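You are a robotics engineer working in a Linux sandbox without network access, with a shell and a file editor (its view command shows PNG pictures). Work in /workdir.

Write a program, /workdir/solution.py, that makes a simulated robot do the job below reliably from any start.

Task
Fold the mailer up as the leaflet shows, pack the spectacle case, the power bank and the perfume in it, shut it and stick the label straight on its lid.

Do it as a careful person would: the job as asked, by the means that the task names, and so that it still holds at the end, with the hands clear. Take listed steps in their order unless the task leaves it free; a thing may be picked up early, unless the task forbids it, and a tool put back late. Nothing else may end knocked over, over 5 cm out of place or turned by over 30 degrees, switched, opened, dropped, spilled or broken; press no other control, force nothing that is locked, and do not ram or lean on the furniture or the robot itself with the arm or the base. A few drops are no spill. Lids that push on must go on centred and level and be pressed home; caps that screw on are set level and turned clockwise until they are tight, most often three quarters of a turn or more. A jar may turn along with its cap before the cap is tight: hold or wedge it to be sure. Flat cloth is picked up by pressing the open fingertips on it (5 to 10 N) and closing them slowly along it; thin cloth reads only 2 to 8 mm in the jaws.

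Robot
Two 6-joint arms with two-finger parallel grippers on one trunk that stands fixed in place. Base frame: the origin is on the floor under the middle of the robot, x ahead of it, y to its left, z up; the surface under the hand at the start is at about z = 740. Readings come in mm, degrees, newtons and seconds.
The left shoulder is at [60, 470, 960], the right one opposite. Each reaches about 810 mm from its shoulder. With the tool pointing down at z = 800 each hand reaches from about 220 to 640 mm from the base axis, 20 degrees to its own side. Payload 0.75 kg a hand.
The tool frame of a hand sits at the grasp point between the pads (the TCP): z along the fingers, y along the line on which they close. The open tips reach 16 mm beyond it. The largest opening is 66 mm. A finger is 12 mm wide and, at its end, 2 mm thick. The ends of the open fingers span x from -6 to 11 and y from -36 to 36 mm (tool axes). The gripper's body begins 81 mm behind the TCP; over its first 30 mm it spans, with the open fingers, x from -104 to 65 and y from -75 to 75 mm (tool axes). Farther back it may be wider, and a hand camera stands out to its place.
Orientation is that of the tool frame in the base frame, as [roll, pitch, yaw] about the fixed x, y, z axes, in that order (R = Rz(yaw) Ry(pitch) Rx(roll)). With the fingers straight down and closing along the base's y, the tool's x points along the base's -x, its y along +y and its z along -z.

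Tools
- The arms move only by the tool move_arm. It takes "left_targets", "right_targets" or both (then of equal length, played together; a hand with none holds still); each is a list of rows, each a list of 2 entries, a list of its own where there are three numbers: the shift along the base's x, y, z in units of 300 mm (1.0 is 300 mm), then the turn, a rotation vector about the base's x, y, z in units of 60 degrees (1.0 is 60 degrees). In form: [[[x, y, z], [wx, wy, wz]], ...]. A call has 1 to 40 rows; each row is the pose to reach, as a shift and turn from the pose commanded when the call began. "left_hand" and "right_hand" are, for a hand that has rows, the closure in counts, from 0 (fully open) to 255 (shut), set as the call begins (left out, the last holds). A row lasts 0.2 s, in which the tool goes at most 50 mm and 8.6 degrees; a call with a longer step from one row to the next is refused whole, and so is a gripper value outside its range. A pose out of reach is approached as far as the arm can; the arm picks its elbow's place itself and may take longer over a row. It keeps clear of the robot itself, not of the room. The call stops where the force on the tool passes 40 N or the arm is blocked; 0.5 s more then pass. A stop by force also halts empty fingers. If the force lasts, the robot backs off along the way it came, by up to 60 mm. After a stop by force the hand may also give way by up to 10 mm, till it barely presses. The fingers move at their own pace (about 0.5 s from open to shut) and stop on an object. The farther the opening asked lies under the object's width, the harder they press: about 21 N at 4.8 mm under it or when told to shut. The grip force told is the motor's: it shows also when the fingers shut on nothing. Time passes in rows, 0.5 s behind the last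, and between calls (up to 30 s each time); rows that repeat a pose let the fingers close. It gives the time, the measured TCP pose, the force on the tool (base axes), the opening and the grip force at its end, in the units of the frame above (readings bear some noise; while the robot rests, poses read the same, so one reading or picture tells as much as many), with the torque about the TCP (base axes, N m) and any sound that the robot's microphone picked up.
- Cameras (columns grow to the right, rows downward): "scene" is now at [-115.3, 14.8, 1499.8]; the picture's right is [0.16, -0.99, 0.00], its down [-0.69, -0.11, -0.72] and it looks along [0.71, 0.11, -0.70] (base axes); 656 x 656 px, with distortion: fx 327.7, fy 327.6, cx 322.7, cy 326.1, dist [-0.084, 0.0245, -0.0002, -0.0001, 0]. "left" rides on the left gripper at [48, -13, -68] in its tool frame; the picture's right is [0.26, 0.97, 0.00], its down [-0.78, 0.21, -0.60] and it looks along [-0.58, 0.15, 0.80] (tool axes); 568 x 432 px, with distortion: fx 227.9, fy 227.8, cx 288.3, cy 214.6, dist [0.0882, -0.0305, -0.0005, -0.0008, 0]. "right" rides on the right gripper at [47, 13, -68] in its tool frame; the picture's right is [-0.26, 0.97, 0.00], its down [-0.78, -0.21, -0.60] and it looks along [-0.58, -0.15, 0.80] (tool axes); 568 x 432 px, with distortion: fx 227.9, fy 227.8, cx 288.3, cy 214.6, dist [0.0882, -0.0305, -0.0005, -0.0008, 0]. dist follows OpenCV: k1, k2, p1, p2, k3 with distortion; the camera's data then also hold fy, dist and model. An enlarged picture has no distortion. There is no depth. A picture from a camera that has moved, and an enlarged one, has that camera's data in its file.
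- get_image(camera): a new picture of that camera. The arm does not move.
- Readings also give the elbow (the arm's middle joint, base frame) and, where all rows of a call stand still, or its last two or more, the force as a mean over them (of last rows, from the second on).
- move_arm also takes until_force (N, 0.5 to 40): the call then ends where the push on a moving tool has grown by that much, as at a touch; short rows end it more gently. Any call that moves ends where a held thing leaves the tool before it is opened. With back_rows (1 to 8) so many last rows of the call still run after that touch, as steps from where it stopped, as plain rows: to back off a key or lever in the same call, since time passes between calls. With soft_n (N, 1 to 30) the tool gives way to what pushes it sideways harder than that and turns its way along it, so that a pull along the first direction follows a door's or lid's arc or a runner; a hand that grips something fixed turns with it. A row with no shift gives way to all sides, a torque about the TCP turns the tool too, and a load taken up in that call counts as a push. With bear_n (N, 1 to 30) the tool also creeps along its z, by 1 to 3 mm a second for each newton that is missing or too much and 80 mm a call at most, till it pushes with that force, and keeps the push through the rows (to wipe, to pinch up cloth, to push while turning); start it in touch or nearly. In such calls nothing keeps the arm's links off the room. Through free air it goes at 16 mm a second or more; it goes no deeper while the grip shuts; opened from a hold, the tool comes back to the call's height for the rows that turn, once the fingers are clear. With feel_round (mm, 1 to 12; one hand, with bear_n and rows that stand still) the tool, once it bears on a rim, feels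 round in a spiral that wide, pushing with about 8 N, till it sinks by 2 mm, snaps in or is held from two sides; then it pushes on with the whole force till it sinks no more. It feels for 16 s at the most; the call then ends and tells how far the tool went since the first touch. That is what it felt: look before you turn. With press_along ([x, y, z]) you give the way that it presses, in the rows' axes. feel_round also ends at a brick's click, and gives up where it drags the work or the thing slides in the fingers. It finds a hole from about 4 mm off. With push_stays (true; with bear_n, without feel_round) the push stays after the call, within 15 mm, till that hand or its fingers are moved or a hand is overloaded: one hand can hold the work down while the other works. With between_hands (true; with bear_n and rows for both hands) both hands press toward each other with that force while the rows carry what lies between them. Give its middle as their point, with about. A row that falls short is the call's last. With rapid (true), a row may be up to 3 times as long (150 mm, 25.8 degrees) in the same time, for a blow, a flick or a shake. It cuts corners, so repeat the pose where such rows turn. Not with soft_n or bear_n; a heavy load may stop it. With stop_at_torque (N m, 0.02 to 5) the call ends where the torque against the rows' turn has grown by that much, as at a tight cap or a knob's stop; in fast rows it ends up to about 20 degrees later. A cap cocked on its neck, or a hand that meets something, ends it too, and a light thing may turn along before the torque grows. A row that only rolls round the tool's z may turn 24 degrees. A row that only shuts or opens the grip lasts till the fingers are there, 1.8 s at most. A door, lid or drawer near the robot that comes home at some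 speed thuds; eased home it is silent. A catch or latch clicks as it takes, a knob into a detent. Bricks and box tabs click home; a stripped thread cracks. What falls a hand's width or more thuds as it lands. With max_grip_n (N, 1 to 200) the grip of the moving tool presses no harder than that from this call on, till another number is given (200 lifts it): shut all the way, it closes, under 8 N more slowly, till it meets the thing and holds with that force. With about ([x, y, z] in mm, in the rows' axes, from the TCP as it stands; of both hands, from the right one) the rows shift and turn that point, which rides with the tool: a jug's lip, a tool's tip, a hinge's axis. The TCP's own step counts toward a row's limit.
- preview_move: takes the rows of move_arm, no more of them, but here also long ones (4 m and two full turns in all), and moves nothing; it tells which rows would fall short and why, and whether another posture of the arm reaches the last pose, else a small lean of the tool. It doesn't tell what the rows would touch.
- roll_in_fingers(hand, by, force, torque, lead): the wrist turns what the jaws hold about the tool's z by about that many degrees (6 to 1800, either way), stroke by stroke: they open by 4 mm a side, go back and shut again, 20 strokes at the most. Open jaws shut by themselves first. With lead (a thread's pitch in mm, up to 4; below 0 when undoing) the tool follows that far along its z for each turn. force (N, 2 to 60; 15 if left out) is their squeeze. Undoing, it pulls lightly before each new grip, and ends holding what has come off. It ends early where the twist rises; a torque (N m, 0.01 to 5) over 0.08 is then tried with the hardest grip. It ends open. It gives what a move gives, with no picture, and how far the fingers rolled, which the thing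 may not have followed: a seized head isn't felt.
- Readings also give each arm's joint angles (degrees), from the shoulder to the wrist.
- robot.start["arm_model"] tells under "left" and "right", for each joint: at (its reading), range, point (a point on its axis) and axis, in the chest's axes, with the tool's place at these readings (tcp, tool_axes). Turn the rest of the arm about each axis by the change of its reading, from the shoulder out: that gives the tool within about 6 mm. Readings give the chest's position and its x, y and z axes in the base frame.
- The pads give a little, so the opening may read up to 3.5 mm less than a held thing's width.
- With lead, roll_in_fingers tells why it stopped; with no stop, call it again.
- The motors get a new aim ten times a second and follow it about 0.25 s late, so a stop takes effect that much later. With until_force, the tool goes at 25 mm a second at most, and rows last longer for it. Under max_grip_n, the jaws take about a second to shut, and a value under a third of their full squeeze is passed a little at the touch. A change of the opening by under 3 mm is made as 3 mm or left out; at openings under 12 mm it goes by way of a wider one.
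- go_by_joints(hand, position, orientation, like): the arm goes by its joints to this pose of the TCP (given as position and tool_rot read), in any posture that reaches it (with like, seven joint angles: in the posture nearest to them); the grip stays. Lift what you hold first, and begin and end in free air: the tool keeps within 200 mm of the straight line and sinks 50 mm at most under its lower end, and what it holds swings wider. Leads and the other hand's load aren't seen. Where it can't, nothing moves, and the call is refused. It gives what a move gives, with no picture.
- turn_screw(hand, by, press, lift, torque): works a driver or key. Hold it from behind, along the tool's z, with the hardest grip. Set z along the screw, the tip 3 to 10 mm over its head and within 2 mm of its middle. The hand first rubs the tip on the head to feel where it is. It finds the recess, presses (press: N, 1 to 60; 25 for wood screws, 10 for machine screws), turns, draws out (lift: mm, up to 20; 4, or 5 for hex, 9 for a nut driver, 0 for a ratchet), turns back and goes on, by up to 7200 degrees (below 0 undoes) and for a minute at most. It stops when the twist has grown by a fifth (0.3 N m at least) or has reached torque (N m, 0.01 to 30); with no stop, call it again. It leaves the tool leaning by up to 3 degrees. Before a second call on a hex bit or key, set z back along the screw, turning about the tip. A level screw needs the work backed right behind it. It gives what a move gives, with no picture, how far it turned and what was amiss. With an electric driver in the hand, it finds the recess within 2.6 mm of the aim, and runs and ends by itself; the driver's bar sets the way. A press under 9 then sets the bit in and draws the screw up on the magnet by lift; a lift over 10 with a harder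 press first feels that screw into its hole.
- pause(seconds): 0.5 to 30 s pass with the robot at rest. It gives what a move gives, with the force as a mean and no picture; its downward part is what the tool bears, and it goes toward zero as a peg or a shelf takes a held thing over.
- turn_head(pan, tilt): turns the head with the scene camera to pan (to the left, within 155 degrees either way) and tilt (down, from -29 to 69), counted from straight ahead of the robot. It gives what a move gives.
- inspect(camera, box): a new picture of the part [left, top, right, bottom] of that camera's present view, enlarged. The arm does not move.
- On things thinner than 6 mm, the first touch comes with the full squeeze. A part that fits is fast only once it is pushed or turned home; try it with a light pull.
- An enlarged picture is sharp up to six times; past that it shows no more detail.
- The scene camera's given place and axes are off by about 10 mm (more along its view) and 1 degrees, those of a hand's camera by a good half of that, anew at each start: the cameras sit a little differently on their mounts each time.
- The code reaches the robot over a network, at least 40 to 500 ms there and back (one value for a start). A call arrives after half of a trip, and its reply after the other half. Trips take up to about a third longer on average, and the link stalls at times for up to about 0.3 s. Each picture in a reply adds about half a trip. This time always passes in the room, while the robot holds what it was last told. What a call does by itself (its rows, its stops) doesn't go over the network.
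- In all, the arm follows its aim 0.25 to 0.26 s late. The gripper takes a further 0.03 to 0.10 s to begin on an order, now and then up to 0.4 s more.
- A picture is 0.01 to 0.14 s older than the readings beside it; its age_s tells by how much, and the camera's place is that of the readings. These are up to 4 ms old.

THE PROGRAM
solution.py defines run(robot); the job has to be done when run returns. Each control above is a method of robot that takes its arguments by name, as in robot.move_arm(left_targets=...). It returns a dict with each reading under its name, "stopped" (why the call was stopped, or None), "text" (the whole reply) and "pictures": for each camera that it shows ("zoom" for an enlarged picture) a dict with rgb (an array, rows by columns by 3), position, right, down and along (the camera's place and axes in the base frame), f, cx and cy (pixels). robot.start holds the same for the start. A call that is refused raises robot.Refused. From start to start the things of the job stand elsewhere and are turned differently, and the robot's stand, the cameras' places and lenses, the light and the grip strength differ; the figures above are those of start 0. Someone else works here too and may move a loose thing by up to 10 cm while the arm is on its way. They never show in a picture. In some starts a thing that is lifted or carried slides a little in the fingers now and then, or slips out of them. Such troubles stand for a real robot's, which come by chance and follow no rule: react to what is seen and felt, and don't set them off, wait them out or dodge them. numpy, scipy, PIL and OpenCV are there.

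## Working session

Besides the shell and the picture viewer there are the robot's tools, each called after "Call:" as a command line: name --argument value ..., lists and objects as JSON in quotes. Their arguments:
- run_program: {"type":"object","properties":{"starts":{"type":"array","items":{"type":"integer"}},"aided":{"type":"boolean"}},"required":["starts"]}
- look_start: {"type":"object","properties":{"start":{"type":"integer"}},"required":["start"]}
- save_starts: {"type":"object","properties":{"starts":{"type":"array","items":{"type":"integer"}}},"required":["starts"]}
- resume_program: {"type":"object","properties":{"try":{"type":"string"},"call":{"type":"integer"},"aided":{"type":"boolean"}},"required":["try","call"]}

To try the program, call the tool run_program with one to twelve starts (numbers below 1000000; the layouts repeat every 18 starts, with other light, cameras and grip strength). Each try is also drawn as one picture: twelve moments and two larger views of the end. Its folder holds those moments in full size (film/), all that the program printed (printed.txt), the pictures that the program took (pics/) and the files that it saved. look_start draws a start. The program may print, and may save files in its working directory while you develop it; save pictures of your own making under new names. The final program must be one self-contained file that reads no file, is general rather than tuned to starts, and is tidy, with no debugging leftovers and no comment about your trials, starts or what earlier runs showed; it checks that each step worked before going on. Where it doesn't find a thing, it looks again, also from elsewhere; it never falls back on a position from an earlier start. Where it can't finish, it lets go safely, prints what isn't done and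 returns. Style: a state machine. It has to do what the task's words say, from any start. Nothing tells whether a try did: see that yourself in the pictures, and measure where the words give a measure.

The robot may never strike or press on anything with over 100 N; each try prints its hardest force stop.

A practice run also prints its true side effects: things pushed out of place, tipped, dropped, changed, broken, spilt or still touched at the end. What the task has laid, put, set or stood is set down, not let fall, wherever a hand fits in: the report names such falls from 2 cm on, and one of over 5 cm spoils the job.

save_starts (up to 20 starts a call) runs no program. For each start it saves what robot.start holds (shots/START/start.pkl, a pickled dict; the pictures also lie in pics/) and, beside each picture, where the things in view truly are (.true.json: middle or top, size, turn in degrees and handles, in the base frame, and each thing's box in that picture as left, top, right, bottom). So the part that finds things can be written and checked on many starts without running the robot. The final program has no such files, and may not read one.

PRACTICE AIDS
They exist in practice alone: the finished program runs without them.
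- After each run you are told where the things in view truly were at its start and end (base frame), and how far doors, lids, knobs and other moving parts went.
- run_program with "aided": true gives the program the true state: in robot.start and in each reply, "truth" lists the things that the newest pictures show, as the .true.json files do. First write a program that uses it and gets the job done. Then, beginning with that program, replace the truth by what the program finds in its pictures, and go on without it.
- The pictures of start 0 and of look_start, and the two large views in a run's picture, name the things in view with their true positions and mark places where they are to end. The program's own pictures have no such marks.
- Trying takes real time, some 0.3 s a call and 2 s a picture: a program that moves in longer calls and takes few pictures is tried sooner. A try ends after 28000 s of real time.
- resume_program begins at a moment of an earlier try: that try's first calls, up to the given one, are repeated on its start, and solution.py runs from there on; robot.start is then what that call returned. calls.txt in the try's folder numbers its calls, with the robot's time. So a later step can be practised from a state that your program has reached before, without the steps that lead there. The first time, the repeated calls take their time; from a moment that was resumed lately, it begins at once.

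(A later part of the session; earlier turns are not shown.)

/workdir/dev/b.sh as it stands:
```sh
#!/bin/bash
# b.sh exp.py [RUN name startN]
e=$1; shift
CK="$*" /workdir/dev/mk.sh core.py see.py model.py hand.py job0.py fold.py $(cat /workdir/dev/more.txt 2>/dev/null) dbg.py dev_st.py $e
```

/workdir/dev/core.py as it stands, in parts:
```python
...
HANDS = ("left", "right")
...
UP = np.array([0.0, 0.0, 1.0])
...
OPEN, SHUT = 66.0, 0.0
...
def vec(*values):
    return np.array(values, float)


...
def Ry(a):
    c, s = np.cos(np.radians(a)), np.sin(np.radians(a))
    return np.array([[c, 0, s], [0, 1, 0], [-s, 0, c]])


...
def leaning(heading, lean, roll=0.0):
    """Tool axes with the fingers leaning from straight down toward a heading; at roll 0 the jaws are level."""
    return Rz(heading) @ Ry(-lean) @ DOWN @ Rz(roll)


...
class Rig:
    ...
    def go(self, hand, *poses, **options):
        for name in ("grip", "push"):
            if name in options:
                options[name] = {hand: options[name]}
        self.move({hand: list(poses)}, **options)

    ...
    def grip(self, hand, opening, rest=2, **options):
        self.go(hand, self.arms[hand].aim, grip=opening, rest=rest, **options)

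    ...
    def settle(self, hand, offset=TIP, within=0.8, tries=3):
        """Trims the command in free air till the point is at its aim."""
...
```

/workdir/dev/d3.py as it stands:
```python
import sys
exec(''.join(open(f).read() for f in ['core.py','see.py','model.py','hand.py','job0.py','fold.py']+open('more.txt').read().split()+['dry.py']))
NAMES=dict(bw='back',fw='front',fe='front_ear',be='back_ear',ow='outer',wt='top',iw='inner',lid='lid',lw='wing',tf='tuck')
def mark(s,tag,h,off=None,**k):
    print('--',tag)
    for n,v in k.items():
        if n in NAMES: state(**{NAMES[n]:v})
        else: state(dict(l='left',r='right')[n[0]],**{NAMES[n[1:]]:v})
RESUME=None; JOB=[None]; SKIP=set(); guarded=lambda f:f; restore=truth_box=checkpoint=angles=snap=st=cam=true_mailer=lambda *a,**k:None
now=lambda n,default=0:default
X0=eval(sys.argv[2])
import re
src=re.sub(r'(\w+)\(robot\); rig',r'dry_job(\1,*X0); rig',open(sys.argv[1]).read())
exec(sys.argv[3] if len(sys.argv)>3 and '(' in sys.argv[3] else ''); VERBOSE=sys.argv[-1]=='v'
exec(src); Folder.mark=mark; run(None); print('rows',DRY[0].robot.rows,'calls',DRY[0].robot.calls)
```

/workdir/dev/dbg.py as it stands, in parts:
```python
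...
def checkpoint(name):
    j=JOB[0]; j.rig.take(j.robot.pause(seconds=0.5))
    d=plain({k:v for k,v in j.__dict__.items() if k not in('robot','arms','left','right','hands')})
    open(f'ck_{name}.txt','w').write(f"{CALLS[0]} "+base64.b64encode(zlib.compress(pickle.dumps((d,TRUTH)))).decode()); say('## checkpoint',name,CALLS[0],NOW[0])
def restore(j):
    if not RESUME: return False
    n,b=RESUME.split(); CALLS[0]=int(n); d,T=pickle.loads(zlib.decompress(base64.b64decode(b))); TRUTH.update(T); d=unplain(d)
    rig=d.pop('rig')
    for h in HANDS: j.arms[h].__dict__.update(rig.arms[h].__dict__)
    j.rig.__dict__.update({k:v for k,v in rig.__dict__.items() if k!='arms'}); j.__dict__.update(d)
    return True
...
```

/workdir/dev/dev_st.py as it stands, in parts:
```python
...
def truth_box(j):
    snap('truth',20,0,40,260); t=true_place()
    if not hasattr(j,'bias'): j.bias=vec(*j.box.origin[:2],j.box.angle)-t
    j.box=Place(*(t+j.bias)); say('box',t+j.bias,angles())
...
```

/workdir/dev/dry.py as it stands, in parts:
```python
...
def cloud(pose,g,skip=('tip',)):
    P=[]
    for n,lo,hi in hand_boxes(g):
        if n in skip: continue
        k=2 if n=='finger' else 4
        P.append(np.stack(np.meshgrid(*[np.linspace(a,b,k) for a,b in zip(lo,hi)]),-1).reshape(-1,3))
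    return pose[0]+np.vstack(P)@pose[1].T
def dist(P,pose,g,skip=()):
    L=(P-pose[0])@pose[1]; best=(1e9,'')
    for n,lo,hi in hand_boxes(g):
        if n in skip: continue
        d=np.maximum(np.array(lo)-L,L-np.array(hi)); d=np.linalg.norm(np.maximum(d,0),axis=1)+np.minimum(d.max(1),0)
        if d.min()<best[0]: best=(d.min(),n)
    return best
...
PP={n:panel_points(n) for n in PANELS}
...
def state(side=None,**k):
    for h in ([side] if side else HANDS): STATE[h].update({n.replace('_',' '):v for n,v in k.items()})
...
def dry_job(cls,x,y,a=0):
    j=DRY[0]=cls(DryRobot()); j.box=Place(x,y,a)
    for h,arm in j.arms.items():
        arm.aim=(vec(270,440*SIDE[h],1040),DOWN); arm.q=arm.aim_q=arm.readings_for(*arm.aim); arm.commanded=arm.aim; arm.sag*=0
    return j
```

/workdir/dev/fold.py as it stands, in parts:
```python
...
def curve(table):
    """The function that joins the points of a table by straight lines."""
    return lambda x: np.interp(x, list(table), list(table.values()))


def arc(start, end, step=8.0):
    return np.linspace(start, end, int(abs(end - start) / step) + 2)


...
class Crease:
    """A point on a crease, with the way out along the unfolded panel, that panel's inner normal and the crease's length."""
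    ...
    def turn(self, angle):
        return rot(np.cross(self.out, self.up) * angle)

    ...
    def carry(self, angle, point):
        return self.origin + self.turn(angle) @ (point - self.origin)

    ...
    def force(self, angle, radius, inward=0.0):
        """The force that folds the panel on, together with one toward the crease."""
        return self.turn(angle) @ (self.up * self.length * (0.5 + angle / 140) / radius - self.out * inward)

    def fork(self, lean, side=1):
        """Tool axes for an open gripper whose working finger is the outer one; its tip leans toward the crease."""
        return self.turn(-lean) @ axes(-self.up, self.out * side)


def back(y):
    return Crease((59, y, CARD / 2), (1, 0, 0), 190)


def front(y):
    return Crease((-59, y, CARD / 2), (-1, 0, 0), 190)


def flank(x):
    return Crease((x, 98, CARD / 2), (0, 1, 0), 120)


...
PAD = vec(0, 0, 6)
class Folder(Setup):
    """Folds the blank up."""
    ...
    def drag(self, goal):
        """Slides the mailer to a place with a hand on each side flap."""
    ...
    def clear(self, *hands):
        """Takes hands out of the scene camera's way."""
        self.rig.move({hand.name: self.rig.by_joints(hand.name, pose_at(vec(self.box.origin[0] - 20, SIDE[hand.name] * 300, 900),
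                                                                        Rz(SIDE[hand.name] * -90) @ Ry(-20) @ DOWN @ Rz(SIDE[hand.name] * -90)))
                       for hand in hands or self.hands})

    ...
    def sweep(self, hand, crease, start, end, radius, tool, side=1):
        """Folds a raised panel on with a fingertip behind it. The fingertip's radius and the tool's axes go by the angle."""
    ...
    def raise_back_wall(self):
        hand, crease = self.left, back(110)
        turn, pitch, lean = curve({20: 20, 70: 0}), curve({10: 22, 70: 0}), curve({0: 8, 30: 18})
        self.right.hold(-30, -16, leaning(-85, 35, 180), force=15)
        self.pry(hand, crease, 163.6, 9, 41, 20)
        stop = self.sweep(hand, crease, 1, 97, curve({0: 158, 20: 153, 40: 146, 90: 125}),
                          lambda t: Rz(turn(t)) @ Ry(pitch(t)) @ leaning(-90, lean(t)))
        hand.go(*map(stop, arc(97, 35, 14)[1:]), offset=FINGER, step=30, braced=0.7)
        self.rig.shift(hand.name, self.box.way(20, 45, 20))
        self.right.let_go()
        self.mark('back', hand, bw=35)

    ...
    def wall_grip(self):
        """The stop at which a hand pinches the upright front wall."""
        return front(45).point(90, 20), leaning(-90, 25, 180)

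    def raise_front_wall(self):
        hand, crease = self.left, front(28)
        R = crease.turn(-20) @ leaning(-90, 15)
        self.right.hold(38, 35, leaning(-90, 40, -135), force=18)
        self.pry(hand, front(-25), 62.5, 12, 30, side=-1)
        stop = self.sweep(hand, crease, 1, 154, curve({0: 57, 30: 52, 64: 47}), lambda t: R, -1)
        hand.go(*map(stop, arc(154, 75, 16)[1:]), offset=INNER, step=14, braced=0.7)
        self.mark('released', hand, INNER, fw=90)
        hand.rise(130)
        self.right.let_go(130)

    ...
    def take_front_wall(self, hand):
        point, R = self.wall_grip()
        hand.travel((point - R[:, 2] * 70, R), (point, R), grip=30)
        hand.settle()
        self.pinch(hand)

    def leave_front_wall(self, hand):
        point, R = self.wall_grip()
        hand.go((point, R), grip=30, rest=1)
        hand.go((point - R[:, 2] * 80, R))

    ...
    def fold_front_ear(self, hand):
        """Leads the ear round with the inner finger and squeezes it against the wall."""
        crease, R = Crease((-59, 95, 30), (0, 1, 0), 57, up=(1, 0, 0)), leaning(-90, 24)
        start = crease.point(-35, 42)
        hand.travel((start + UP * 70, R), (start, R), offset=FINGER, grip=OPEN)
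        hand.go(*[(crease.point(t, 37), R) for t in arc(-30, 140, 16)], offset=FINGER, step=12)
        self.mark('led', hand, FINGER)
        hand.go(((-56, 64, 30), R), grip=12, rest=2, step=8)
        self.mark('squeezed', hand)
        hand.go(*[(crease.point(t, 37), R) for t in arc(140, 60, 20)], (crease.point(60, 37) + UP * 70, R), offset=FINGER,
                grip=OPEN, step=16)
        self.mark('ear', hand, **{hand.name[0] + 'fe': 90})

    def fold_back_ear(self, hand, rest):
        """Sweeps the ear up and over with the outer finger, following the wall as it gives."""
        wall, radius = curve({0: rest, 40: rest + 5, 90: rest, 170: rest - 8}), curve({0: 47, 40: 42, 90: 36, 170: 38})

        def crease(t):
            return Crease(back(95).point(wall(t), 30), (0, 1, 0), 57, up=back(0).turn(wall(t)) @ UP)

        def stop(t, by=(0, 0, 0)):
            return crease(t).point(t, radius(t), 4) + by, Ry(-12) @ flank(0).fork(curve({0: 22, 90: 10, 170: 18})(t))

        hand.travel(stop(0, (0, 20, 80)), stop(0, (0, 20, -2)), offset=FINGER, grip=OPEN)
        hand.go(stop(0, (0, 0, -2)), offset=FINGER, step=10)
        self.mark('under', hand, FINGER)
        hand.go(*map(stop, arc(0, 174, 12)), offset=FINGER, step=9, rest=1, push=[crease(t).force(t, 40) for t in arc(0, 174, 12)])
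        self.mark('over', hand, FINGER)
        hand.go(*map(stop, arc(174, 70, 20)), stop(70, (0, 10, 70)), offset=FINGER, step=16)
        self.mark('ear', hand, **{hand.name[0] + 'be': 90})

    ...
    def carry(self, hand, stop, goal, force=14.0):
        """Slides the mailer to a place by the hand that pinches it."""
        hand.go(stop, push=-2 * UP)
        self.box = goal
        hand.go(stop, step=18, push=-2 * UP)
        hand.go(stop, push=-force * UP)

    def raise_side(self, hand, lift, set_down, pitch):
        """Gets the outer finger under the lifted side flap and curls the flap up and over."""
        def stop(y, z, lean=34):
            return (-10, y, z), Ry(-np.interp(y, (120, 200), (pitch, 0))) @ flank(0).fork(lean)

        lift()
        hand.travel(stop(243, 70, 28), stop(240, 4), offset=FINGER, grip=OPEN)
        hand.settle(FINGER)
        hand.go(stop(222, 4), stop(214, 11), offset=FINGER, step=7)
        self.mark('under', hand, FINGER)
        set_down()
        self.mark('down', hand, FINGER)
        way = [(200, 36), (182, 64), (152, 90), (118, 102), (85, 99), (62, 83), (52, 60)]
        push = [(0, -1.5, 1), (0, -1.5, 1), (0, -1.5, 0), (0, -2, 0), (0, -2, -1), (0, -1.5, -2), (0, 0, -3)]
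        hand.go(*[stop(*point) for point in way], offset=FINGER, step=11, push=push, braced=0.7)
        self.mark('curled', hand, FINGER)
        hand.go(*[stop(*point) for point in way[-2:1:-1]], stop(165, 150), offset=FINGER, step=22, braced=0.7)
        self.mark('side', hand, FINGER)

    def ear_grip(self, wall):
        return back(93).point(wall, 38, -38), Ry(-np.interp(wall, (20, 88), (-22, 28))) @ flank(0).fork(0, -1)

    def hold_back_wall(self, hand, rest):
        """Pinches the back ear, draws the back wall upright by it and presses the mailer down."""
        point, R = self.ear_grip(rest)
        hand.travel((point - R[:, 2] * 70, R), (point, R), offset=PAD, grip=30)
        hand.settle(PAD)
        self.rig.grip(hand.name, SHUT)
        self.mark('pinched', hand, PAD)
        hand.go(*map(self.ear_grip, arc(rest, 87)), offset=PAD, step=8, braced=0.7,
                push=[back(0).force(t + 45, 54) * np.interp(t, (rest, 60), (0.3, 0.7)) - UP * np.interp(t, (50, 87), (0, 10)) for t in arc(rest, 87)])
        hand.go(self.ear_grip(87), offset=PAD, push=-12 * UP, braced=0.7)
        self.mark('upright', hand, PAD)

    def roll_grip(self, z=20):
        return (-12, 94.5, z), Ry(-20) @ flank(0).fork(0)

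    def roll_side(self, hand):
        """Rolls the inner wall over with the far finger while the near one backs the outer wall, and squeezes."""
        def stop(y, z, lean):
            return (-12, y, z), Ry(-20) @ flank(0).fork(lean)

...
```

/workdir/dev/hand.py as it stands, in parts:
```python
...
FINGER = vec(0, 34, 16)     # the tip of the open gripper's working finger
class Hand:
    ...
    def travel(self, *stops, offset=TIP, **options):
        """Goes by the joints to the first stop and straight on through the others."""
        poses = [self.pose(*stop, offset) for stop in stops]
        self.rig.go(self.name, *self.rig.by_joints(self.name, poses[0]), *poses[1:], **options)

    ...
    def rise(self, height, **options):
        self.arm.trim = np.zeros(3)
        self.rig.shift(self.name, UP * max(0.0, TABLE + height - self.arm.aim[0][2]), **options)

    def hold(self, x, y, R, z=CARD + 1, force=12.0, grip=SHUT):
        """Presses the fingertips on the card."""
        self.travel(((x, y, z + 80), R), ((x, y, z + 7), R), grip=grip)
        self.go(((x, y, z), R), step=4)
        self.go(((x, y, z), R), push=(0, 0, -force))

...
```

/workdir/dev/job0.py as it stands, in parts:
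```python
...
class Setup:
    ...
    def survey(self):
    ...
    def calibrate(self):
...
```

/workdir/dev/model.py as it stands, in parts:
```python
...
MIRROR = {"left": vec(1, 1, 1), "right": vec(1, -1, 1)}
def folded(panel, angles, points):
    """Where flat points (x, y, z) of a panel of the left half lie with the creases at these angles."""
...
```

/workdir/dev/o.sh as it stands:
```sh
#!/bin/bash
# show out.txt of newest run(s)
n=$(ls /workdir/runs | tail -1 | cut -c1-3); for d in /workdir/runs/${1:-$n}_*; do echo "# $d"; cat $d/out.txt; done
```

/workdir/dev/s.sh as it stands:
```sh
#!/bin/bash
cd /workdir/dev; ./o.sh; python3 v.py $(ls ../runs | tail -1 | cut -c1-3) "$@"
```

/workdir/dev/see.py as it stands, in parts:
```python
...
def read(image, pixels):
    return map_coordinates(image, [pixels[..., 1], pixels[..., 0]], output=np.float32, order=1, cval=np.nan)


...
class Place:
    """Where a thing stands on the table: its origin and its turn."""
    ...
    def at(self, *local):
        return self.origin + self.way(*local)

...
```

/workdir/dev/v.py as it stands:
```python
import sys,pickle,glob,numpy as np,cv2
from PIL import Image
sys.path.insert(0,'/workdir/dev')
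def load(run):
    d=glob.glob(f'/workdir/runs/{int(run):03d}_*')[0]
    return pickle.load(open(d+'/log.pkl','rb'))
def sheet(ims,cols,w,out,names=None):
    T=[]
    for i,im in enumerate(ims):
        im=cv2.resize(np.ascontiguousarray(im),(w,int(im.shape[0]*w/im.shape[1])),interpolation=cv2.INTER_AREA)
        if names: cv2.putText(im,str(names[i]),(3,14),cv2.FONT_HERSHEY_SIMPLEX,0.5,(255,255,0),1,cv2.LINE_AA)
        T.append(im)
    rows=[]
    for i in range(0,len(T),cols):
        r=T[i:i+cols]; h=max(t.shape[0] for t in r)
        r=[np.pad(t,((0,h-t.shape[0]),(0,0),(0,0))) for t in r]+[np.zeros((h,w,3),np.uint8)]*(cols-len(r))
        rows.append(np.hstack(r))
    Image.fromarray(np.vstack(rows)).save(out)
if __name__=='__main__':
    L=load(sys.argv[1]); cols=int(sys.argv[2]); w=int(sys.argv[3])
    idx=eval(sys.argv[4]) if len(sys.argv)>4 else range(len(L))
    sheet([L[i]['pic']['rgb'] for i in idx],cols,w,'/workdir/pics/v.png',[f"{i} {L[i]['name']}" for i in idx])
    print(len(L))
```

```bash
cd /workdir/dev; python3 - <<'E'
s=open('fold.py').read()
a=s.index("    def ear_grip("); b=s.index("    def roll_grip(")
s=s[:a]+'''    def ear_grip(self, wall):
        return back(92.5).point(wall, 28, -42), Ry(-np.interp(wall, (20, 88), (-22, 30))) @ flank(0).fork(0, -1)

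    def hold_back_wall(self, hand, rest):
        """Pinches the back ear, draws the back wall upright by it and presses the mailer down."""
        point, R = self.ear_grip(rest)
        hand.travel((point - R[:, 2] * 70, R), (point, R), offset=PAD, grip=30)
        hand.settle(PAD)
        self.rig.grip(hand.name, SHUT)
        self.mark('pinched', hand, PAD)
        hand.go(*map(self.ear_grip, arc(rest, 87)), offset=PAD, step=7,
                push=[(np.interp(t, (rest, rest + 10, 50, 70), (-1, -2.5, -1.5, 0)), 0, np.interp(t, (rest, 45), (-3, -9))) for t in arc(rest, 87)])
        hand.go(self.ear_grip(87), offset=PAD, push=-12 * UP)
        self.mark('upright', hand, PAD)

'''+s[b:]
s=s.replace("Ry(-20) @ flank(0).fork(0)","Ry(-19) @ flank(0).fork(0)").replace("Ry(-20) @ flank(0).fork(lean)","Ry(-19) @ flank(0).fork(lean)")
open('fold.py','w').write(s)
E
cat > e24.py <<'E'
SKIP={'pried'}
@guarded
def run(robot):
    j=JOB[0]=Folder(robot); rig=j.rig; restore(j); L,R=j.hands
    if not RESUME: R.travel(j.wall_grip()); R.go(j.wall_grip(),grip=0)
    truth_box(j)
    j.carry(R,j.wall_grip(),Place(390,-5,-16)); truth_box(j)
    hinge=Crease((59,45,0),(-1,0,0),0); p,Rw=j.wall_grip()
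    j.raise_side(L,lambda:R.go((hinge.carry(16,p),hinge.turn(16)@Rw),step=12),lambda:(R.go((p,Rw),step=10),R.go((p,Rw),push=-14*UP)),0)
    if not RESUME: state('left',outer=47,top=21,inner=21)
    j.leave_front_wall(R); R.rise(150)
    truth_box(j); checkpoint('j')
    j.hold_back_wall(R,now('back wall',20))
    if not RESUME: state(back=87)
    checkpoint('k')
    j.roll_side(L); checkpoint('l')
    L.go(j.roll_grip(),grip=40,rest=3); j.mark('opened',L)
E
python3 d3.py e24.py 414,9,-2 "state(back=20,front=90,front_ear=90,back_ear=94)" | grep -v '^--'; ./b.sh e24.py 035 i start8
```

```text
carry:965 r n=2 [-59. -45.  21.] [ 56.  34. 103.  22.  21. 143.] r.front/finger=-4 r.front ear/finger=2
<lambda>:9 r n=5 [-49. -45.  53.] [ 48.  34.  96.  40.  40. 129.] r.front/finger=-4
raise_side:974 l n=12 [-10. 212.  23.] [ 20.  38.  98.  46.  51. -28.] items=-6
raise_side:976 l n=5 [-10. 186.  30.] [ 24.  38.  97.  46.  50. -24.] items=-4
<lambda>:9 r n=4 [-59. -45.  21.] [ 56.  34. 103.  22.  21. 143.] r.front/finger=-2
raise_side:982 l n=25 [-10.  24.  79.] [43. 39. 83. 41. 49.  2.] other=19
raise_side:982 r n=25 [-59. -45.  21.] [ 56.  34. 103.  22.  21. 143.] other=19
raise_side:984 l n=11 [-10. 137. 169.] [30. 24. 90. 38. 63. -3.] other=24
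raise_side:984 r n=11 [-59. -45.  21.] [ 56.  34. 103.  22.  21. 143.] other=24
leave_front_wall:923 r n=6 [-59. -45.  21.] [ 56.  34. 103.  22.  21. 143.] r.front ear/finger=1
hold_back_wall:995 r n=3 [ 67. -93.  41.] [  37.   54.   57.   18.   83. -131.] r.back ear/finger=1
hold_back_wall:997 r n=20 [ 23. -92.  23.] [ 60.  40.  93. -40.  48. -76.] r.front ear/finger=1 r.back ear/finger=1
hold_back_wall:999 r n=1 [ 23. -92.  23.] [ 60.  40.  93. -40.  48. -76.] r.front ear/finger=1
roll_side:1011 l n=13 [-5. 87. 62.] [ 35.  33. 105.  76.  35. -52.] l.outer/finger=1 l.inner/finger=-2
roll_side:1011 r n=13 [ 23. -92.  23.] [ 60.  40.  93. -40.  48. -76.] r.front ear/finger=1 r.back ear/finger=1
roll_side:1016 l n=3 [-12.  77.  53.] [ 44.  31. 103.  37.  22.  -7.] l.inner/finger=-7
roll_side:1016 r n=3 [ 23. -92.  23.] [ 60.  40.  93. -40.  48. -76.] r.front ear/finger=1 r.back ear/finger=1
roll_side:1016 l n=2 [-12.  79.  40.] [49. 33. 99.  3. 25. 28.] l.inner/rail=-8
roll_side:1016 r n=2 [ 23. -92.  23.] [ 60.  40.  93. -40.  48. -76.] r.front ear/finger=1 r.back ear/finger=1
roll_side:1016 l n=2 [-12.  84.  29.] [ 52.  36.  94. -15.  33.  47.] l.inner/rail=-9
roll_side:1016 r n=2 [ 23. -92.  23.] [ 60.  40.  93. -40.  48. -76.] r.front ear/finger=1 r.back ear/finger=1
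roll_side:1016 l n=1 [-12.  91.  22.] [ 54.  39.  91. -23.  39.  55.] other=21 l.inner/rail=-10
roll_side:1016 r n=1 [ 23. -92.  23.] [ 60.  40.  93. -40.  48. -76.] other=21 r.front ear/finger=1 r.back ear/finger=1
roll_side:1019 l n=4 [-12.  94.  20.] [ 53.  37.  94. -20.  35.  51.] l.front ear/finger=2 l.inner/rail=-14
run:17 l n=5 [-12.  94.  20.] [ 53.  37.  94. -20.  35.  51.] l.outer/finger=1 l.inner/rail=-14
rows 215 calls 28
resume 035_start8 call 193
```

Call:
resume_program --try "035_start8" --call 193 --aided true

```text
start 8: the program ran to its end; ended at 437 s after 44 calls; force stops 1, the hardest at 42 N; side effects: lp box right back ear is still touched; lp box left side is still touched; lp box left inner is still touched; lp box right front ear is still touched; picture: runs/036_start8/film.png
truly, at the start (base frame, mm): mailer middle [331.0, 29.0, 741.0], turned -85.0 degrees; spectacle case middle [365.0, 404.0, 753.0], turned -94.0 degrees; mailer inside top [335.0, 29.0, 743.0], turned -85.0 degrees; power bank middle [522.0, 293.0, 750.0], turned -154.0 degrees; perfume middle [411.0, 292.0, 753.0], turned -17.0 degrees; label middle [397.0, -391.0, 815.0], turned -86.0 degrees; mailer left inner wall middle [315.0, 227.0, 741.0], turned to 0.0 degrees (shut 90.0, open 0.0); mailer right front ear middle [251.0, -99.0, 741.0], turned to -0.0 degrees (shut 90.0, open 0.0); mailer right outer wall middle [341.0, -101.0, 741.0], turned to -0.0 degrees (shut 90.0, open 0.0); mailer left wall top middle [318.0, 193.0, 741.0], turned to 0.0 degrees (shut 90.0, open 0.0); mailer front wall middle [241.0, 21.0, 741.0], turned to 0.0 degrees (shut 90.0, open 0.0); mailer left back ear middle [410.0, 156.0, 741.0], turned to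 0.0 degrees (shut 90.0, open 0.0); mailer right wall top middle [343.0, -136.0, 741.0], turned to 0.0 degrees (shut 90.0, open 0.0); mailer left lid wing middle [501.0, 153.0, 741.0], turned to 0.0 degrees (shut 90.0, open 0.0); mailer right inner wall middle [346.0, -170.0, 741.0], turned to 0.0 degrees (shut 90.0, open 0.0); mailer left outer wall middle [320.0, 158.0, 741.0], turned to -0.0 degrees (shut 90.0, open 0.0)
truly, at the end (base frame, mm): mailer middle [376.0, -26.0, 741.0], turned -104.0 degrees; spectacle case middle [365.0, 404.0, 753.0], turned -94.0 degrees; mailer inside top [379.0, -27.0, 743.0], turned -104.0 degrees; power bank middle [522.0, 293.0, 750.0], turned -154.0 degrees; perfume middle [411.0, 292.0, 753.0], turned -16.0 degrees; label middle [397.0, -391.0, 815.0], turned -86.0 degrees; mailer left wall top middle [398.0, 63.0, 808.0], turned to 16.8 degrees (shut 90.0, open 0.0); mailer left inner wall middle [391.0, 35.0, 796.0], turned to 96.4 degrees (shut 90.0, open 0.0); mailer right back ear middle [395.0, -129.0, 778.0], turned to 90.4 degrees (shut 90.0, open 0.0); mailer left outer wall middle [399.0, 67.0, 773.0], turned to 94.4 degrees (shut 90.0, open 0.0); mailer left front ear middle [356.0, 68.0, 777.0], turned to 108.9 degrees (shut 90.0, open 0.0); mailer right outer wall middle [344.0, -153.0, 742.0], turned to 0.6 degrees (shut 90.0, open 0.0); mailer right front ear middle [310.0, -115.0, 777.0], turned to 74.8 degrees (shut 90.0, open 0.0); mailer left back ear middle [440.0, 49.0, 778.0], turned to 104.3 degrees (shut 90.0, open 0.0); mailer right wall top middle [336.0, -186.0, 742.0], turned to 0.2 degrees (shut 90.0, open 0.0); mailer front wall middle [311.0, -10.0, 772.0], turned to 75.9 degrees (shut 90.0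, open 0.0)
truly, parts that move: mailer left inner wall turns from 90 (shut) to 0 (open) degrees: 0 at the start, 0 to 97.8 on the way, 96.4 at the end; mailer right front ear turns from 90 (shut) to 0 (open) degrees: -0 at the start, -30.3 to 162.9 on the way, 74.8 at the end; mailer right outer wall turns from 90 (shut) to 0 (open) degrees: -0 at the start, -0 to 1.2 on the way, 0.6 at the end; mailer left wall top turns from 90 (shut) to 0 (open) degrees: 0 at the start, 0 to 98.8 on the way, 16.8 at the end; mailer front wall turns from 90 (shut) to 0 (open) degrees: 0 at the start, 0 to 149.4 on the way, 75.9 at the end; mailer left back ear turns from 90 (shut) to 0 (open) degrees: 0 at the start, -0.8 to 172 on the way, 104.3 at the end; mailer right wall top turns from 90 (shut) to 0 (open) degrees: 0 at the start, 0 to 0.4 on the way, 0.2 at the end; mailer left lid wing turns from 90 (shut) to 0 (open) degrees: 0 at the start, 0 to 1.2 on the way, 1.1 at the end
```

```bash
cd /workdir/dev; ./s.sh 5 380
```

```text
# /workdir/runs/036_start8
box [417.1  11.1  -1.8] bw=20 fw=91 lbe=94 lfe=92 llw=1 lid=4? rbe=94 rfe=86 tf=1?
box [392.1  -4.9 -15.8] bw=20? fw=90 lbe=94 lfe=92 llw=1 lid=4? rbe=94 rfe=86 tf=1?
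under l [-13.3 216.2   5.6] F [ 0.4  0.2 -2.8] g 66.0 bw=20? fw=88 lbe=94 lfe=92 llw=1? lid=4? rbe=94 rfe=86 row=1 tf=1? [398.  -6. -18.] t 19
down l [-12.1 217.2   6.9] F [ 0.7  0.6 -2.9] g 66.0 bw=20? fw=90 lbe=94 lfe=92 liw=3 llw=1? low=6 lwt=3 lid=4? rbe=94 rfe=86 row=1 tf=1? [393.  -9. -17.] t 0
curled l [-12.2  56.9  55.9] F [-3.2  1.3  3.3] g 65.8 bw=23 fw=90 lbe=94 lfe=92 liw=10 llw=1? low=90 lwt=99 lid=4? rbe=94? rfe=86 row=1 tf=1? [393.  -9. -17.] t 0
side l [-13.2 166.7 144.1] F [ 1.1 -0.4 -3.2] g 66.0 bw=23? fw=90 lbe=94? lfe=92 liw=2 llw=1? low=47 lwt=51 lid=4? rbe=94 rfe=86 row=1 tf=1? [393.  -9. -17.] t 0
box [383.1 -24.9 -13.5] bw=23? fw=76 lbe=94 lfe=92 liw=1 llw=1? low=46 lwt=51 lid=4? rbe=94 rfe=76 tf=1?
## checkpoint j 217 398.5
pinched r [68.1 92.3 51.1] F [-3.5  3.   0.7] g 1.8 bw=24 fw=76? lbe=94? lfe=92 liw=1 llw=1? low=46? lwt=51 lid=4? rbe=90 rfe=76 tf=1? [381. -27. -14.] t 24
upright r [15.2 91.4 32.1] F [-3.9  4.8 22.9] g 1.8 bw=71 fw=77 lbe=94? lfe=92? liw=1 llw=1 low=46? lwt=51? lid=4? rbe=91 rfe=76 row=1 tf=1? [375. -26. -14.] t 0
## checkpoint k 227 422.9
r60 l [-14.1  64.   80.2] F [-3.7  2.4  4.3] g 66.0 bw=71 fw=77? lbe=103 lfe=94 liw=7 llw=1? low=87 lwt=71 lid=4? rbe=91 rfe=76 row=1 tf=1? [375. -25. -14.] t 0
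roll l [-8.3 80.7 57.6] F [-4.1  2.8  9.8] g 50.2 bw=72 fw=77? lbe=113 lfe=102 liw=47 llw=1? low=93 lwt=50 lid=4? rbe=90 rfe=75 row=1 tf=1? [375. -25. -14.] t 0
roll l [-6.6 73.4 54.3] F [-7.2  4.8 19.4] g 43.7 bw=72? fw=77 lbe=113 lfe=119 liw=81 llw=1? low=96 lwt=26 lid=4? rbe=90 rfe=75 row=1 tf=1? [375. -25. -14.] t 0
roll l [-6.6 74.1 55.7] F [-16.3  10.6  32.2] g 38.5 bw=72? fw=76 lbe=108 lfe=113 liw=98 llw=1? low=96 lwt=13 lid=4? rbe=90 rfe=75 row=1 tf=1? [375. -26. -14.] t 0
   STOP 237 stopped in row 1 (left hand): the force on the tool passed its limit at 42 N (the readings are from after the stop); the commanded pose is now the measured one
TROUBLE stopped in row 1 (left hand): the force on the tool passed its limit at 42 N (the readings are from after the stop); the commanded pose is now the measured one
real 108 robot 437.2 calls 237
13
```

View /workdir/pics/v.png

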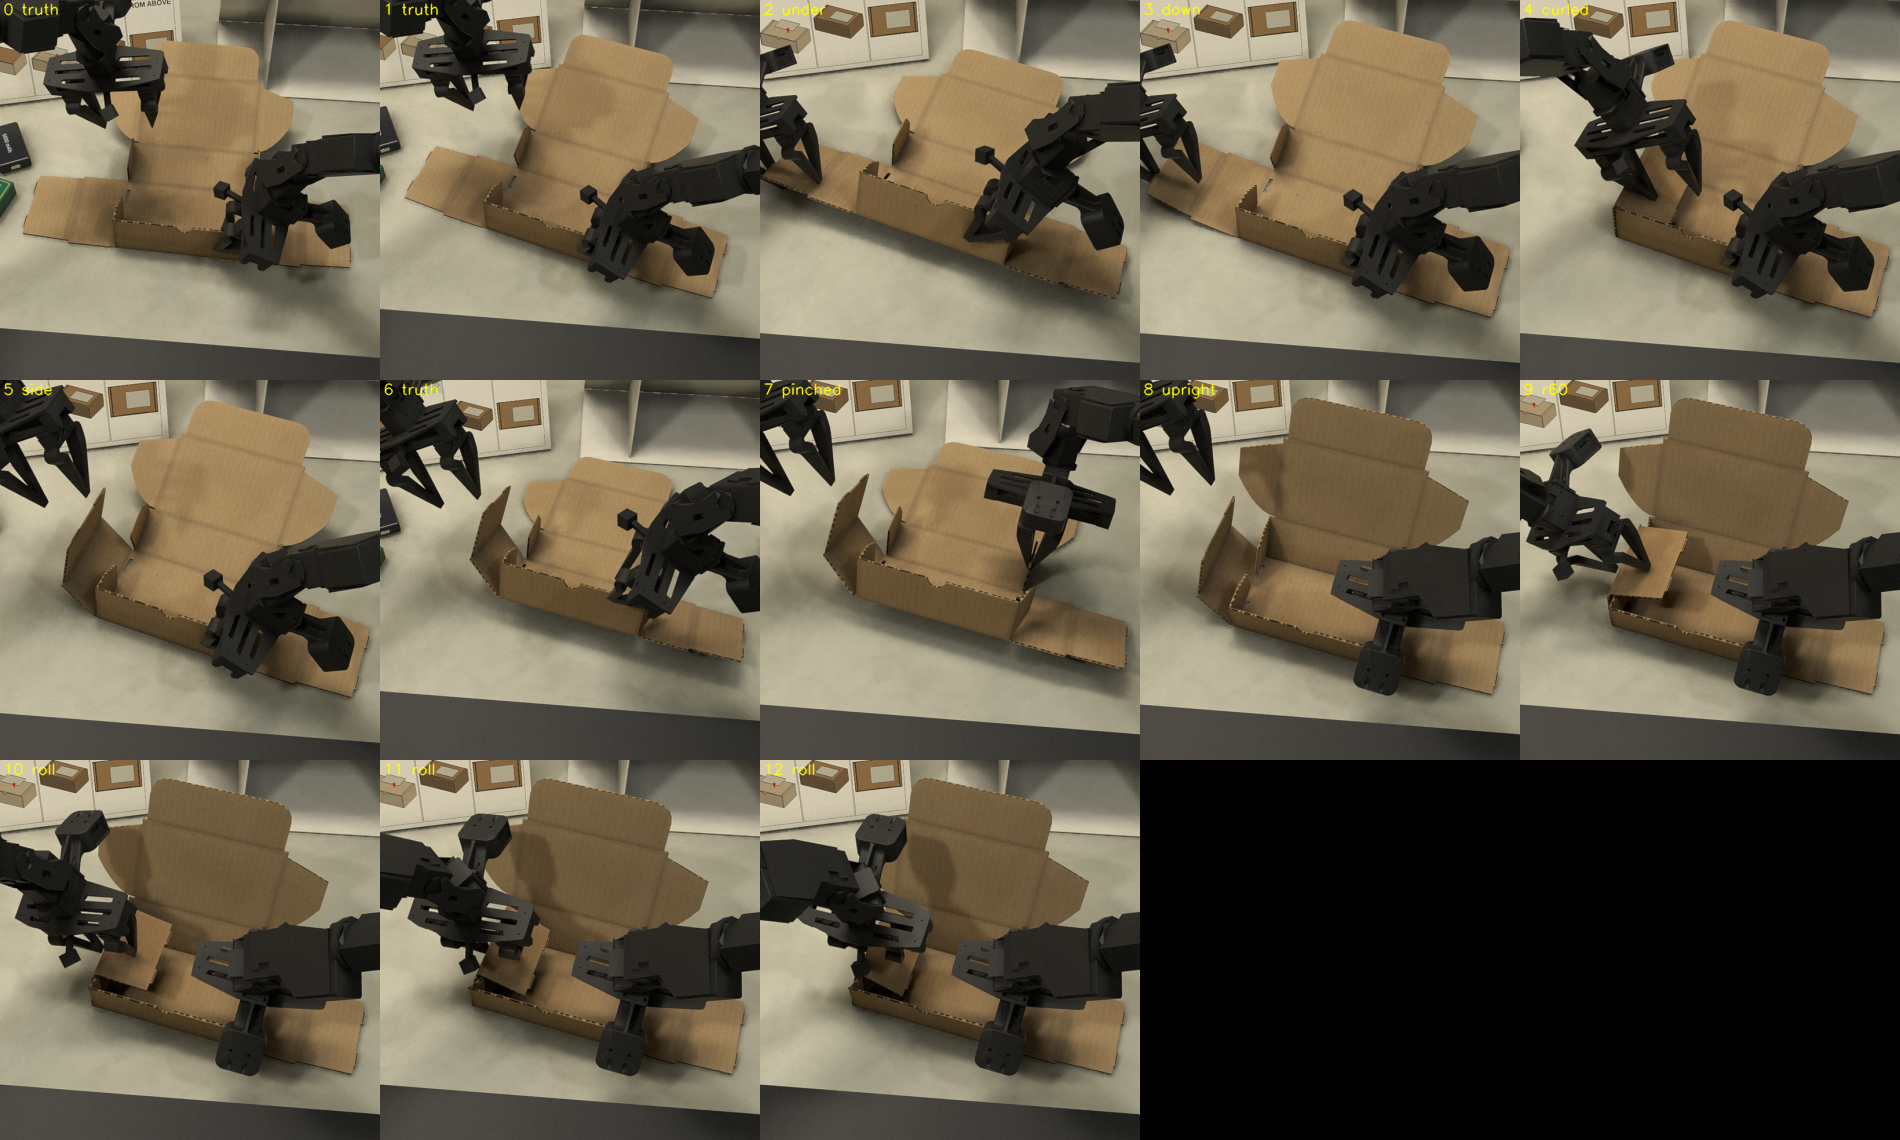

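```bash
cd /workdir/dev
cat > t18.py <<'E'
exec(''.join(open(f).read() for f in ['core.py','see.py','model.py','hand.py','job0.py','fold.py','dry.py']))
import itertools
res=[]
for bx,ba in((318,20),(318,5)):
  j=dry_job(Folder,bx,0,ba); L,R=j.hands
  for peak in(110,122):
    W=[]
    for side in HANDS:
        for n in('back','lid','tuck','wing','back ear'): W.append(j.box.at(folded(n,dict(back=peak,lid=12),PP[n][::3])*MIRROR[side]))
    W=np.vstack(W); res=[]
    for X,Y,hd,ln,ro in itertools.product((-30,),(-10,30),(-110,-90,-75,-60,-45),(25,35,45,55),range(-180,180,30)):
        pose=R.pose((X,Y,4),leaning(hd,ln,ro))
        room=R.arm.room(*pose)
        if room<8: continue
        P=cloud(pose,0); Bd=cloud(pose,0,('tip','finger'))
        c=(dist(W,pose,0)[0],np.maximum(P[:,0]-185,P[:,2]-836).min(),Bd[:,2].min()-745)
        res.append((min(c),X,Y,hd,ln,ro,np.round(c),round(room)))
    res.sort(key=lambda r:-r[0]); print(bx,ba,peak)
    for r in res[:4]: print('   ',r[1:])
E
python3 t18.py
```

```text
318 20 110
    (-30, -10, -75, 45, 120, array([ 2.,  7., -0.]), 21)
    (-30, 30, -75, 45, 120, array([ 2., 21., -0.]), 24)
    (-30, -10, -75, 45, 150, array([-1., 21., -2.]), 21)
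    (-30, -10, -60, 45, 150, array([11.,  1., -2.]), 13)
318 20 122
    (-30, 30, -60, 45, 150, array([-8., 14., -2.]), 17)
    (-30, -10, -60, 45, 150, array([-8.,  1., -2.]), 13)
    (-30, 30, -60, 45, 120, array([-9., -7., -0.]), 17)
    (-30, 30, -60, 45, -180, array([-14.,  19.,  -3.]), 17)
318 5 110
    (-30, -10, -75, 45, 150, array([-1.,  2., -2.]), 12)
    (-30, 30, -75, 45, 150, array([-1.,  5., -2.]), 16)
    (-30, -10, -45, 45, -60, array([-9., -4., -0.]), 11)
    (-30, 30, -45, 45, -60, array([-9., -0., -0.]), 15)
318 5 122
    (-30, 30, -45, 45, -90, array([-14., -12.,   5.]), 15)
    (-30, -10, -75, 55, -30, array([-14.,   2., -14.]), 27)
    (-30, -10, -45, 45, -90, array([-13., -15.,   5.]), 11)
    (-30, 30, -75, 55, -90, array([-14.,  25., -16.]), 30)
```

```bash
cd /workdir/dev; python3 - <<'E'
s=open('fold.py').read()
def rep(a,b):
    global s
    assert s.count(a)==1,(a,s.count(a)); s=s.replace(a,b)
rep("self.right.hold(-30, -16, leaning(-85, 35, 180), force=15)","self.right.hold(-30, 0, leaning(-72, 42, 140), force=17)")
rep("stop = self.sweep(hand, crease, 1, 97, curve({0: 158, 20: 153, 40: 146, 90: 125}),","stop = self.sweep(hand, crease, 1, 112, curve({0: 158, 20: 153, 40: 146, 70: 128, 100: 104}),")
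rep("arc(97, 35, 14)","arc(112, 44, 14)")
rep("self.mark('back', hand, bw=35)","self.mark('back', hand, bw=45)")
rep("return front(45).point(90, 20), leaning(-90, 25, 180)","return front(40).point(90, 22), leaning(-90, 24, 180)")
rep('''        hand.go((point, R), grip=30, rest=1)
        hand.go((point - R[:, 2] * 80, R))''','''        hand.go((point, R))
        hand.go((point, R), grip=24, rest=1)
        hand.go((point + vec(0, 10, 60), R), (point + vec(0, 40, 130), R))''')
rep("hand.go(((-56, 64, 30), R), grip=12, rest=2, step=8)","hand.go(((-55, 64, 30), R), grip=15, rest=2, step=8)")
rep("back(95).point(wall(t), 30)","back(95).point(wall(t), 26)")
rep("Ry(-12) @ flank(0).fork(curve({0: 22, 90: 10, 170: 18})(t))","Ry(-22) @ flank(0).fork(curve({0: 22, 90: 10, 170: 18})(t))")
rep("hand.go(*map(stop, arc(0, 174, 12)), offset=FINGER, step=9, rest=1, push=[crease(t).force(t, 40) for t in arc(0, 174, 12)])","hand.go(*map(stop, arc(0, 162, 12)), offset=FINGER, step=9, rest=1, push=[crease(t).force(t, 40) for t in arc(0, 162, 12)])")
rep("arc(174, 70, 20)","arc(162, 70, 20)")
rep("back(92.5).point(wall, 28, -42), Ry(-np.interp(wall, (20, 88), (-22, 30)))","back(95).point(wall, 36, -33), Ry(-np.interp(wall, (30, 90), (-18, 29)))")
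a=s.index("        hand.go(*map(self.ear_grip, arc(rest, 87))"); b=s.index("        self.mark('upright'")
s=s[:a]+'''        hand.go(*map(self.ear_grip, arc(rest, 92)), offset=PAD, step=7,
                push=[(np.interp(t, (rest, rest + 10, 70, 90), (-1, -2.5, -2, 0)), 0, np.interp(t, (35, 55), (-3, -10))) for t in arc(rest, 92)])
        hand.go(self.ear_grip(92), offset=PAD, push=-13 * UP)
'''+s[b:]
open('fold.py','w').write(s)
E
cat > e25.py <<'E'
SKIP={'pried','under','led','down'}
def dry(*a,**k):
    if 'state' in globals(): state(*a,**k)
@guarded
def run(robot):
    j=JOB[0]=Folder(robot); rig=j.rig; L,R=j.hands
    if not restore(j):
        j.stage=0
        if 'state' not in globals(): j.survey(); j.calibrate()
    def ck(n): j.stage+=1; checkpoint(n)
    if j.stage==0: truth_box(j); j.drag(Place(315,0,20)); truth_box(j); j.raise_back_wall(); dry(back=47); j.clear(); truth_box(j); ck('a')
    if j.stage==1: j.drag(Place(408,8,0)); truth_box(j); j.raise_front_wall(); dry(front=82); j.clear(); truth_box(j); ck('b')
    if j.stage==2:
        j.take_front_wall(L); j.carry(L,j.wall_grip(),Place(380,0,0))
        j.fold_front_ear(R); j.fold_back_ear(R,now('back wall',47))
        j.take_front_wall(R); j.leave_front_wall(L)
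        j.fold_front_ear(L); j.fold_back_ear(L,now('back wall',47)); ck('c')
    if j.stage==3:
        j.carry(R,j.wall_grip(),Place(390,-5,-16)); truth_box(j)
        hinge=Crease((59,45,0),(-1,0,0),0); p,Rw=j.wall_grip()
        j.raise_side(L,lambda:R.go((hinge.carry(16,p),hinge.turn(16)@Rw),step=12),lambda:(R.go((p,Rw),step=10),R.go((p,Rw),push=-14*UP)),8)
        dry('left',outer=47,top=51)
        j.leave_front_wall(R); truth_box(j); ck('d')
    if j.stage==4: j.hold_back_wall(R,now('back wall',45)); dry(back=90); ck('e')
    if j.stage==5:
        j.roll_side(L); ck('f')
        L.go(j.roll_grip(),grip=40,rest=3); j.mark('opened',L)
E
python3 d3.py e25.py 331,29,5 | grep -v '^--' | grep -v "^pry\|roll_side\|^  \|^ \[" ; ./b.sh e25.py
```

```text
hold:652 r n=2 [ 38. -35.   4.] [38. 50. 82. 59. 36. 38.] r.back ear/block=5
hold:653 r n=6 [ 38. -35.   4.] [38. 50. 82. 59. 36. 38.] r.back ear/block=5
sweep:875 r n=27 [ 38. -35.   4.] [38. 50. 82. 59. 36. 38.] r.back ear/block=5
raise_front_wall:906 r n=7 [ 38. -35.   4.] [38. 50. 82. 59. 36. 38.] r.back ear/block=5
let_go:656 r n=6 [ 38. -35.  10.] [38. 49. 82. 58. 37. 39.] r.back ear/block=6
pinch:912 l n=3 [-59.  40.  23.] [ 49.  36.  98.  31.  31. 115.] l.front/finger=-4
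pinch:913 l n=5 [-59.  40.  23.] [ 49.  36.  98.  31.  31. 115.] l.front/finger=-4
carry:964 l n=4 [-59.  40.  23.] [ 49.  36.  98.  31.  31. 115.] l.front/finger=-4
carry:966 l n=2 [-59.  40.  23.] [ 53.  35. 101.  31.  29. 118.] l.front/finger=-4
carry:967 l n=4 [-59.  40.  23.] [ 53.  35. 101.  31.  29. 118.] l.front/finger=-4
fold_front_ear:933 r n=20 [-117. -129.   30.] [ 51.  21. 127.  48.  20. -83.] platform=-0
fold_front_ear:934 r n=12 [-69. -67.  30.] [ 52.  30. 108.  34.  27. -67.] platform=6 r.front ear/finger=-2
fold_front_ear:936 r n=4 [-55. -64.  30.] [ 50.  32. 105.  33.  29. -67.] r.front/finger=-2 r.front ear/finger=0
fold_back_ear:952 r n=19 [  75. -130.   27.] [ 39.  33. 106.  21.  12.  15.]  Q5=12
fold_back_ear:953 r n=2 [  75. -110.   27.] [ 41.  35. 102.  14.  13.  24.]  Q5=12
fold_back_ear:955 r n=19 [ 65. -28.  39.] [ 51.  42.  84. -11.  28.  56.] other=16
fold_back_ear:957 r n=11 [ 47. -89. 121.] [ 49.  25.  95. -13.  37.  56.] other=16
take_front_wall:917 r n=20 [-59. -40.  23.] [ 53.  35. 101.  31.  29. 118.] other=23
pinch:912 r n=3 [-59. -40.  23.] [ 53.  35. 101.  31.  29. 118.] other=23 r.front/finger=-4
pinch:913 r n=5 [-59. -40.  23.] [ 53.  35. 101.  31.  29. 118.] other=23 r.front/finger=-4
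leave_front_wall:923 l n=5 [-59.  40.  23.] [ 53.  35. 101.  31.  29. 118.] other=23 l.front/finger=-4
leave_front_wall:924 l n=2 [-59.  40.  23.] [ 53.  35. 101.  31.  29. 118.] other=23
fold_front_ear:933 l n=34 [-117.  129.   30.] [ 51.  21. 127.  48.  20. -83.] platform=-0
fold_front_ear:934 l n=12 [-69.  67.  30.] [ 52.  30. 108.  34.  27. -67.] platform=6 l.front ear/finger=-2
fold_front_ear:936 l n=4 [-55.  64.  30.] [ 50.  32. 105.  33.  29. -67.] l.front/finger=-2 l.front ear/finger=0
fold_back_ear:952 l n=19 [ 75. 130.  27.] [ 39.  33. 106.  21.  12.  15.]  Q5=12
fold_back_ear:953 l n=2 [ 75. 110.  27.] [ 41.  35. 102.  14.  13.  24.]  Q5=12
fold_back_ear:955 l n=19 [65. 28. 39.] [ 51.  42.  84. -11.  28.  56.] other=16
fold_back_ear:957 l n=11 [ 47.  89. 121.] [ 49.  25.  95. -13.  37.  56.] other=16
carry:964 r n=4 [-59. -40.  23.] [ 53.  35. 101.  31.  29. 118.] r.front/finger=-4
carry:966 r n=3 [-59. -40.  23.] [ 56.  35. 101.  18.  23. 147.] r.front/finger=-6 r.front ear/finger=-3
carry:967 r n=4 [-59. -40.  23.] [ 56.  35. 101.  18.  23. 147.] r.front/finger=-4
<lambda>:21 r n=5 [-48. -40.  55.] [ 49.  35.  94.  38.  41. 131.] r.front/finger=-6
raise_side:975 l n=9 [-10. 212.  23.] [ 20.  38.  98.  46.  51. -28.] items=-6
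raise_side:977 l n=5 [-10. 186.  30.] [ 24.  38.  97.  46.  50. -24.] items=-4
<lambda>:21 r n=4 [-59. -40.  23.] [ 56.  35. 101.  18.  23. 147.] r.front/finger=-5
<lambda>:21 r n=5 [-59. -40.  23.] [ 56.  35. 101.  18.  23. 147.] r.front/finger=-4
raise_side:983 l n=25 [-13.  24.  79.] [44. 35. 90. 44. 39. -5.] other=10
raise_side:983 r n=25 [-59. -40.  23.] [ 56.  35. 101.  18.  23. 147.] other=10 r.front/finger=-4
raise_side:985 l n=11 [-11. 137. 169.] [30. 22. 93. 38. 59. -6.] other=14
raise_side:985 r n=11 [-59. -40.  23.] [ 56.  35. 101.  18.  23. 147.] other=14 r.front/finger=-4
leave_front_wall:923 r n=5 [-59. -40.  23.] [ 56.  35. 101.  18.  23. 147.] r.front/finger=-4
run:27 l n=5 [-12.  94.  20.] [ 53.  37.  94. -20.  35.  51.] l.lid/block=6 l.outer/finger=1 l.inner/rail=-14 l.wing/block=6
rows 849 calls 122
```

```bash
cd /workdir/dev; sed -i 's/Ry(-22) @ flank(0).fork(curve/Ry(-14) @ flank(0).fork(curve/; s/front(40).point(90, 22)/front(43).point(90, 22)/; s/self.right.hold(38, 35/self.right.hold(34, 35/; s/(85, 99), (62, 83), (52, 60)\]/(85, 99), (66, 86), (58, 66)]/' fold.py
sed -i 's/; j.carry(L,j.wall_grip(),Place(380,0,0))//' e25.py; python3 d3.py e25.py 331,29,5 | grep -v '^--' | grep -v "^pry\|roll_side\|^  \|^ \[" | grep "other=1\|other=[0-9] \|Q5\|platf\|block\|rail\|cam\|ROOM\|far"; ./b.sh e25.py
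```

```text
hold:652 r n=2 [ 34. -35.   4.] [39. 49. 83. 59. 36. 37.] r.back ear/block=5
hold:653 r n=6 [ 34. -35.   4.] [39. 49. 83. 59. 36. 37.] r.back ear/block=5
sweep:875 r n=27 [ 34. -35.   4.] [39. 49. 83. 59. 36. 37.] r.back ear/block=5
raise_front_wall:906 r n=7 [ 34. -35.   4.] [39. 49. 83. 59. 36. 37.] r.back ear/block=5
let_go:656 r n=6 [ 34. -35.  10.] [39. 48. 83. 59. 36. 38.] r.back ear/block=6
raise_side:983 l n=24 [-13.  30.  85.] [44. 34. 91. 44. 40. -5.] other=18
raise_side:983 r n=24 [-59. -43.  23.] [ 56.  34. 101.  19.  22. 146.] other=18 r.front/finger=-4
run:27 l n=5 [-12.  94.  20.] [ 53.  37.  94. -20.  35.  51.] l.lid/block=6 l.outer/finger=1 l.inner/rail=-14 l.wing/block=6
```

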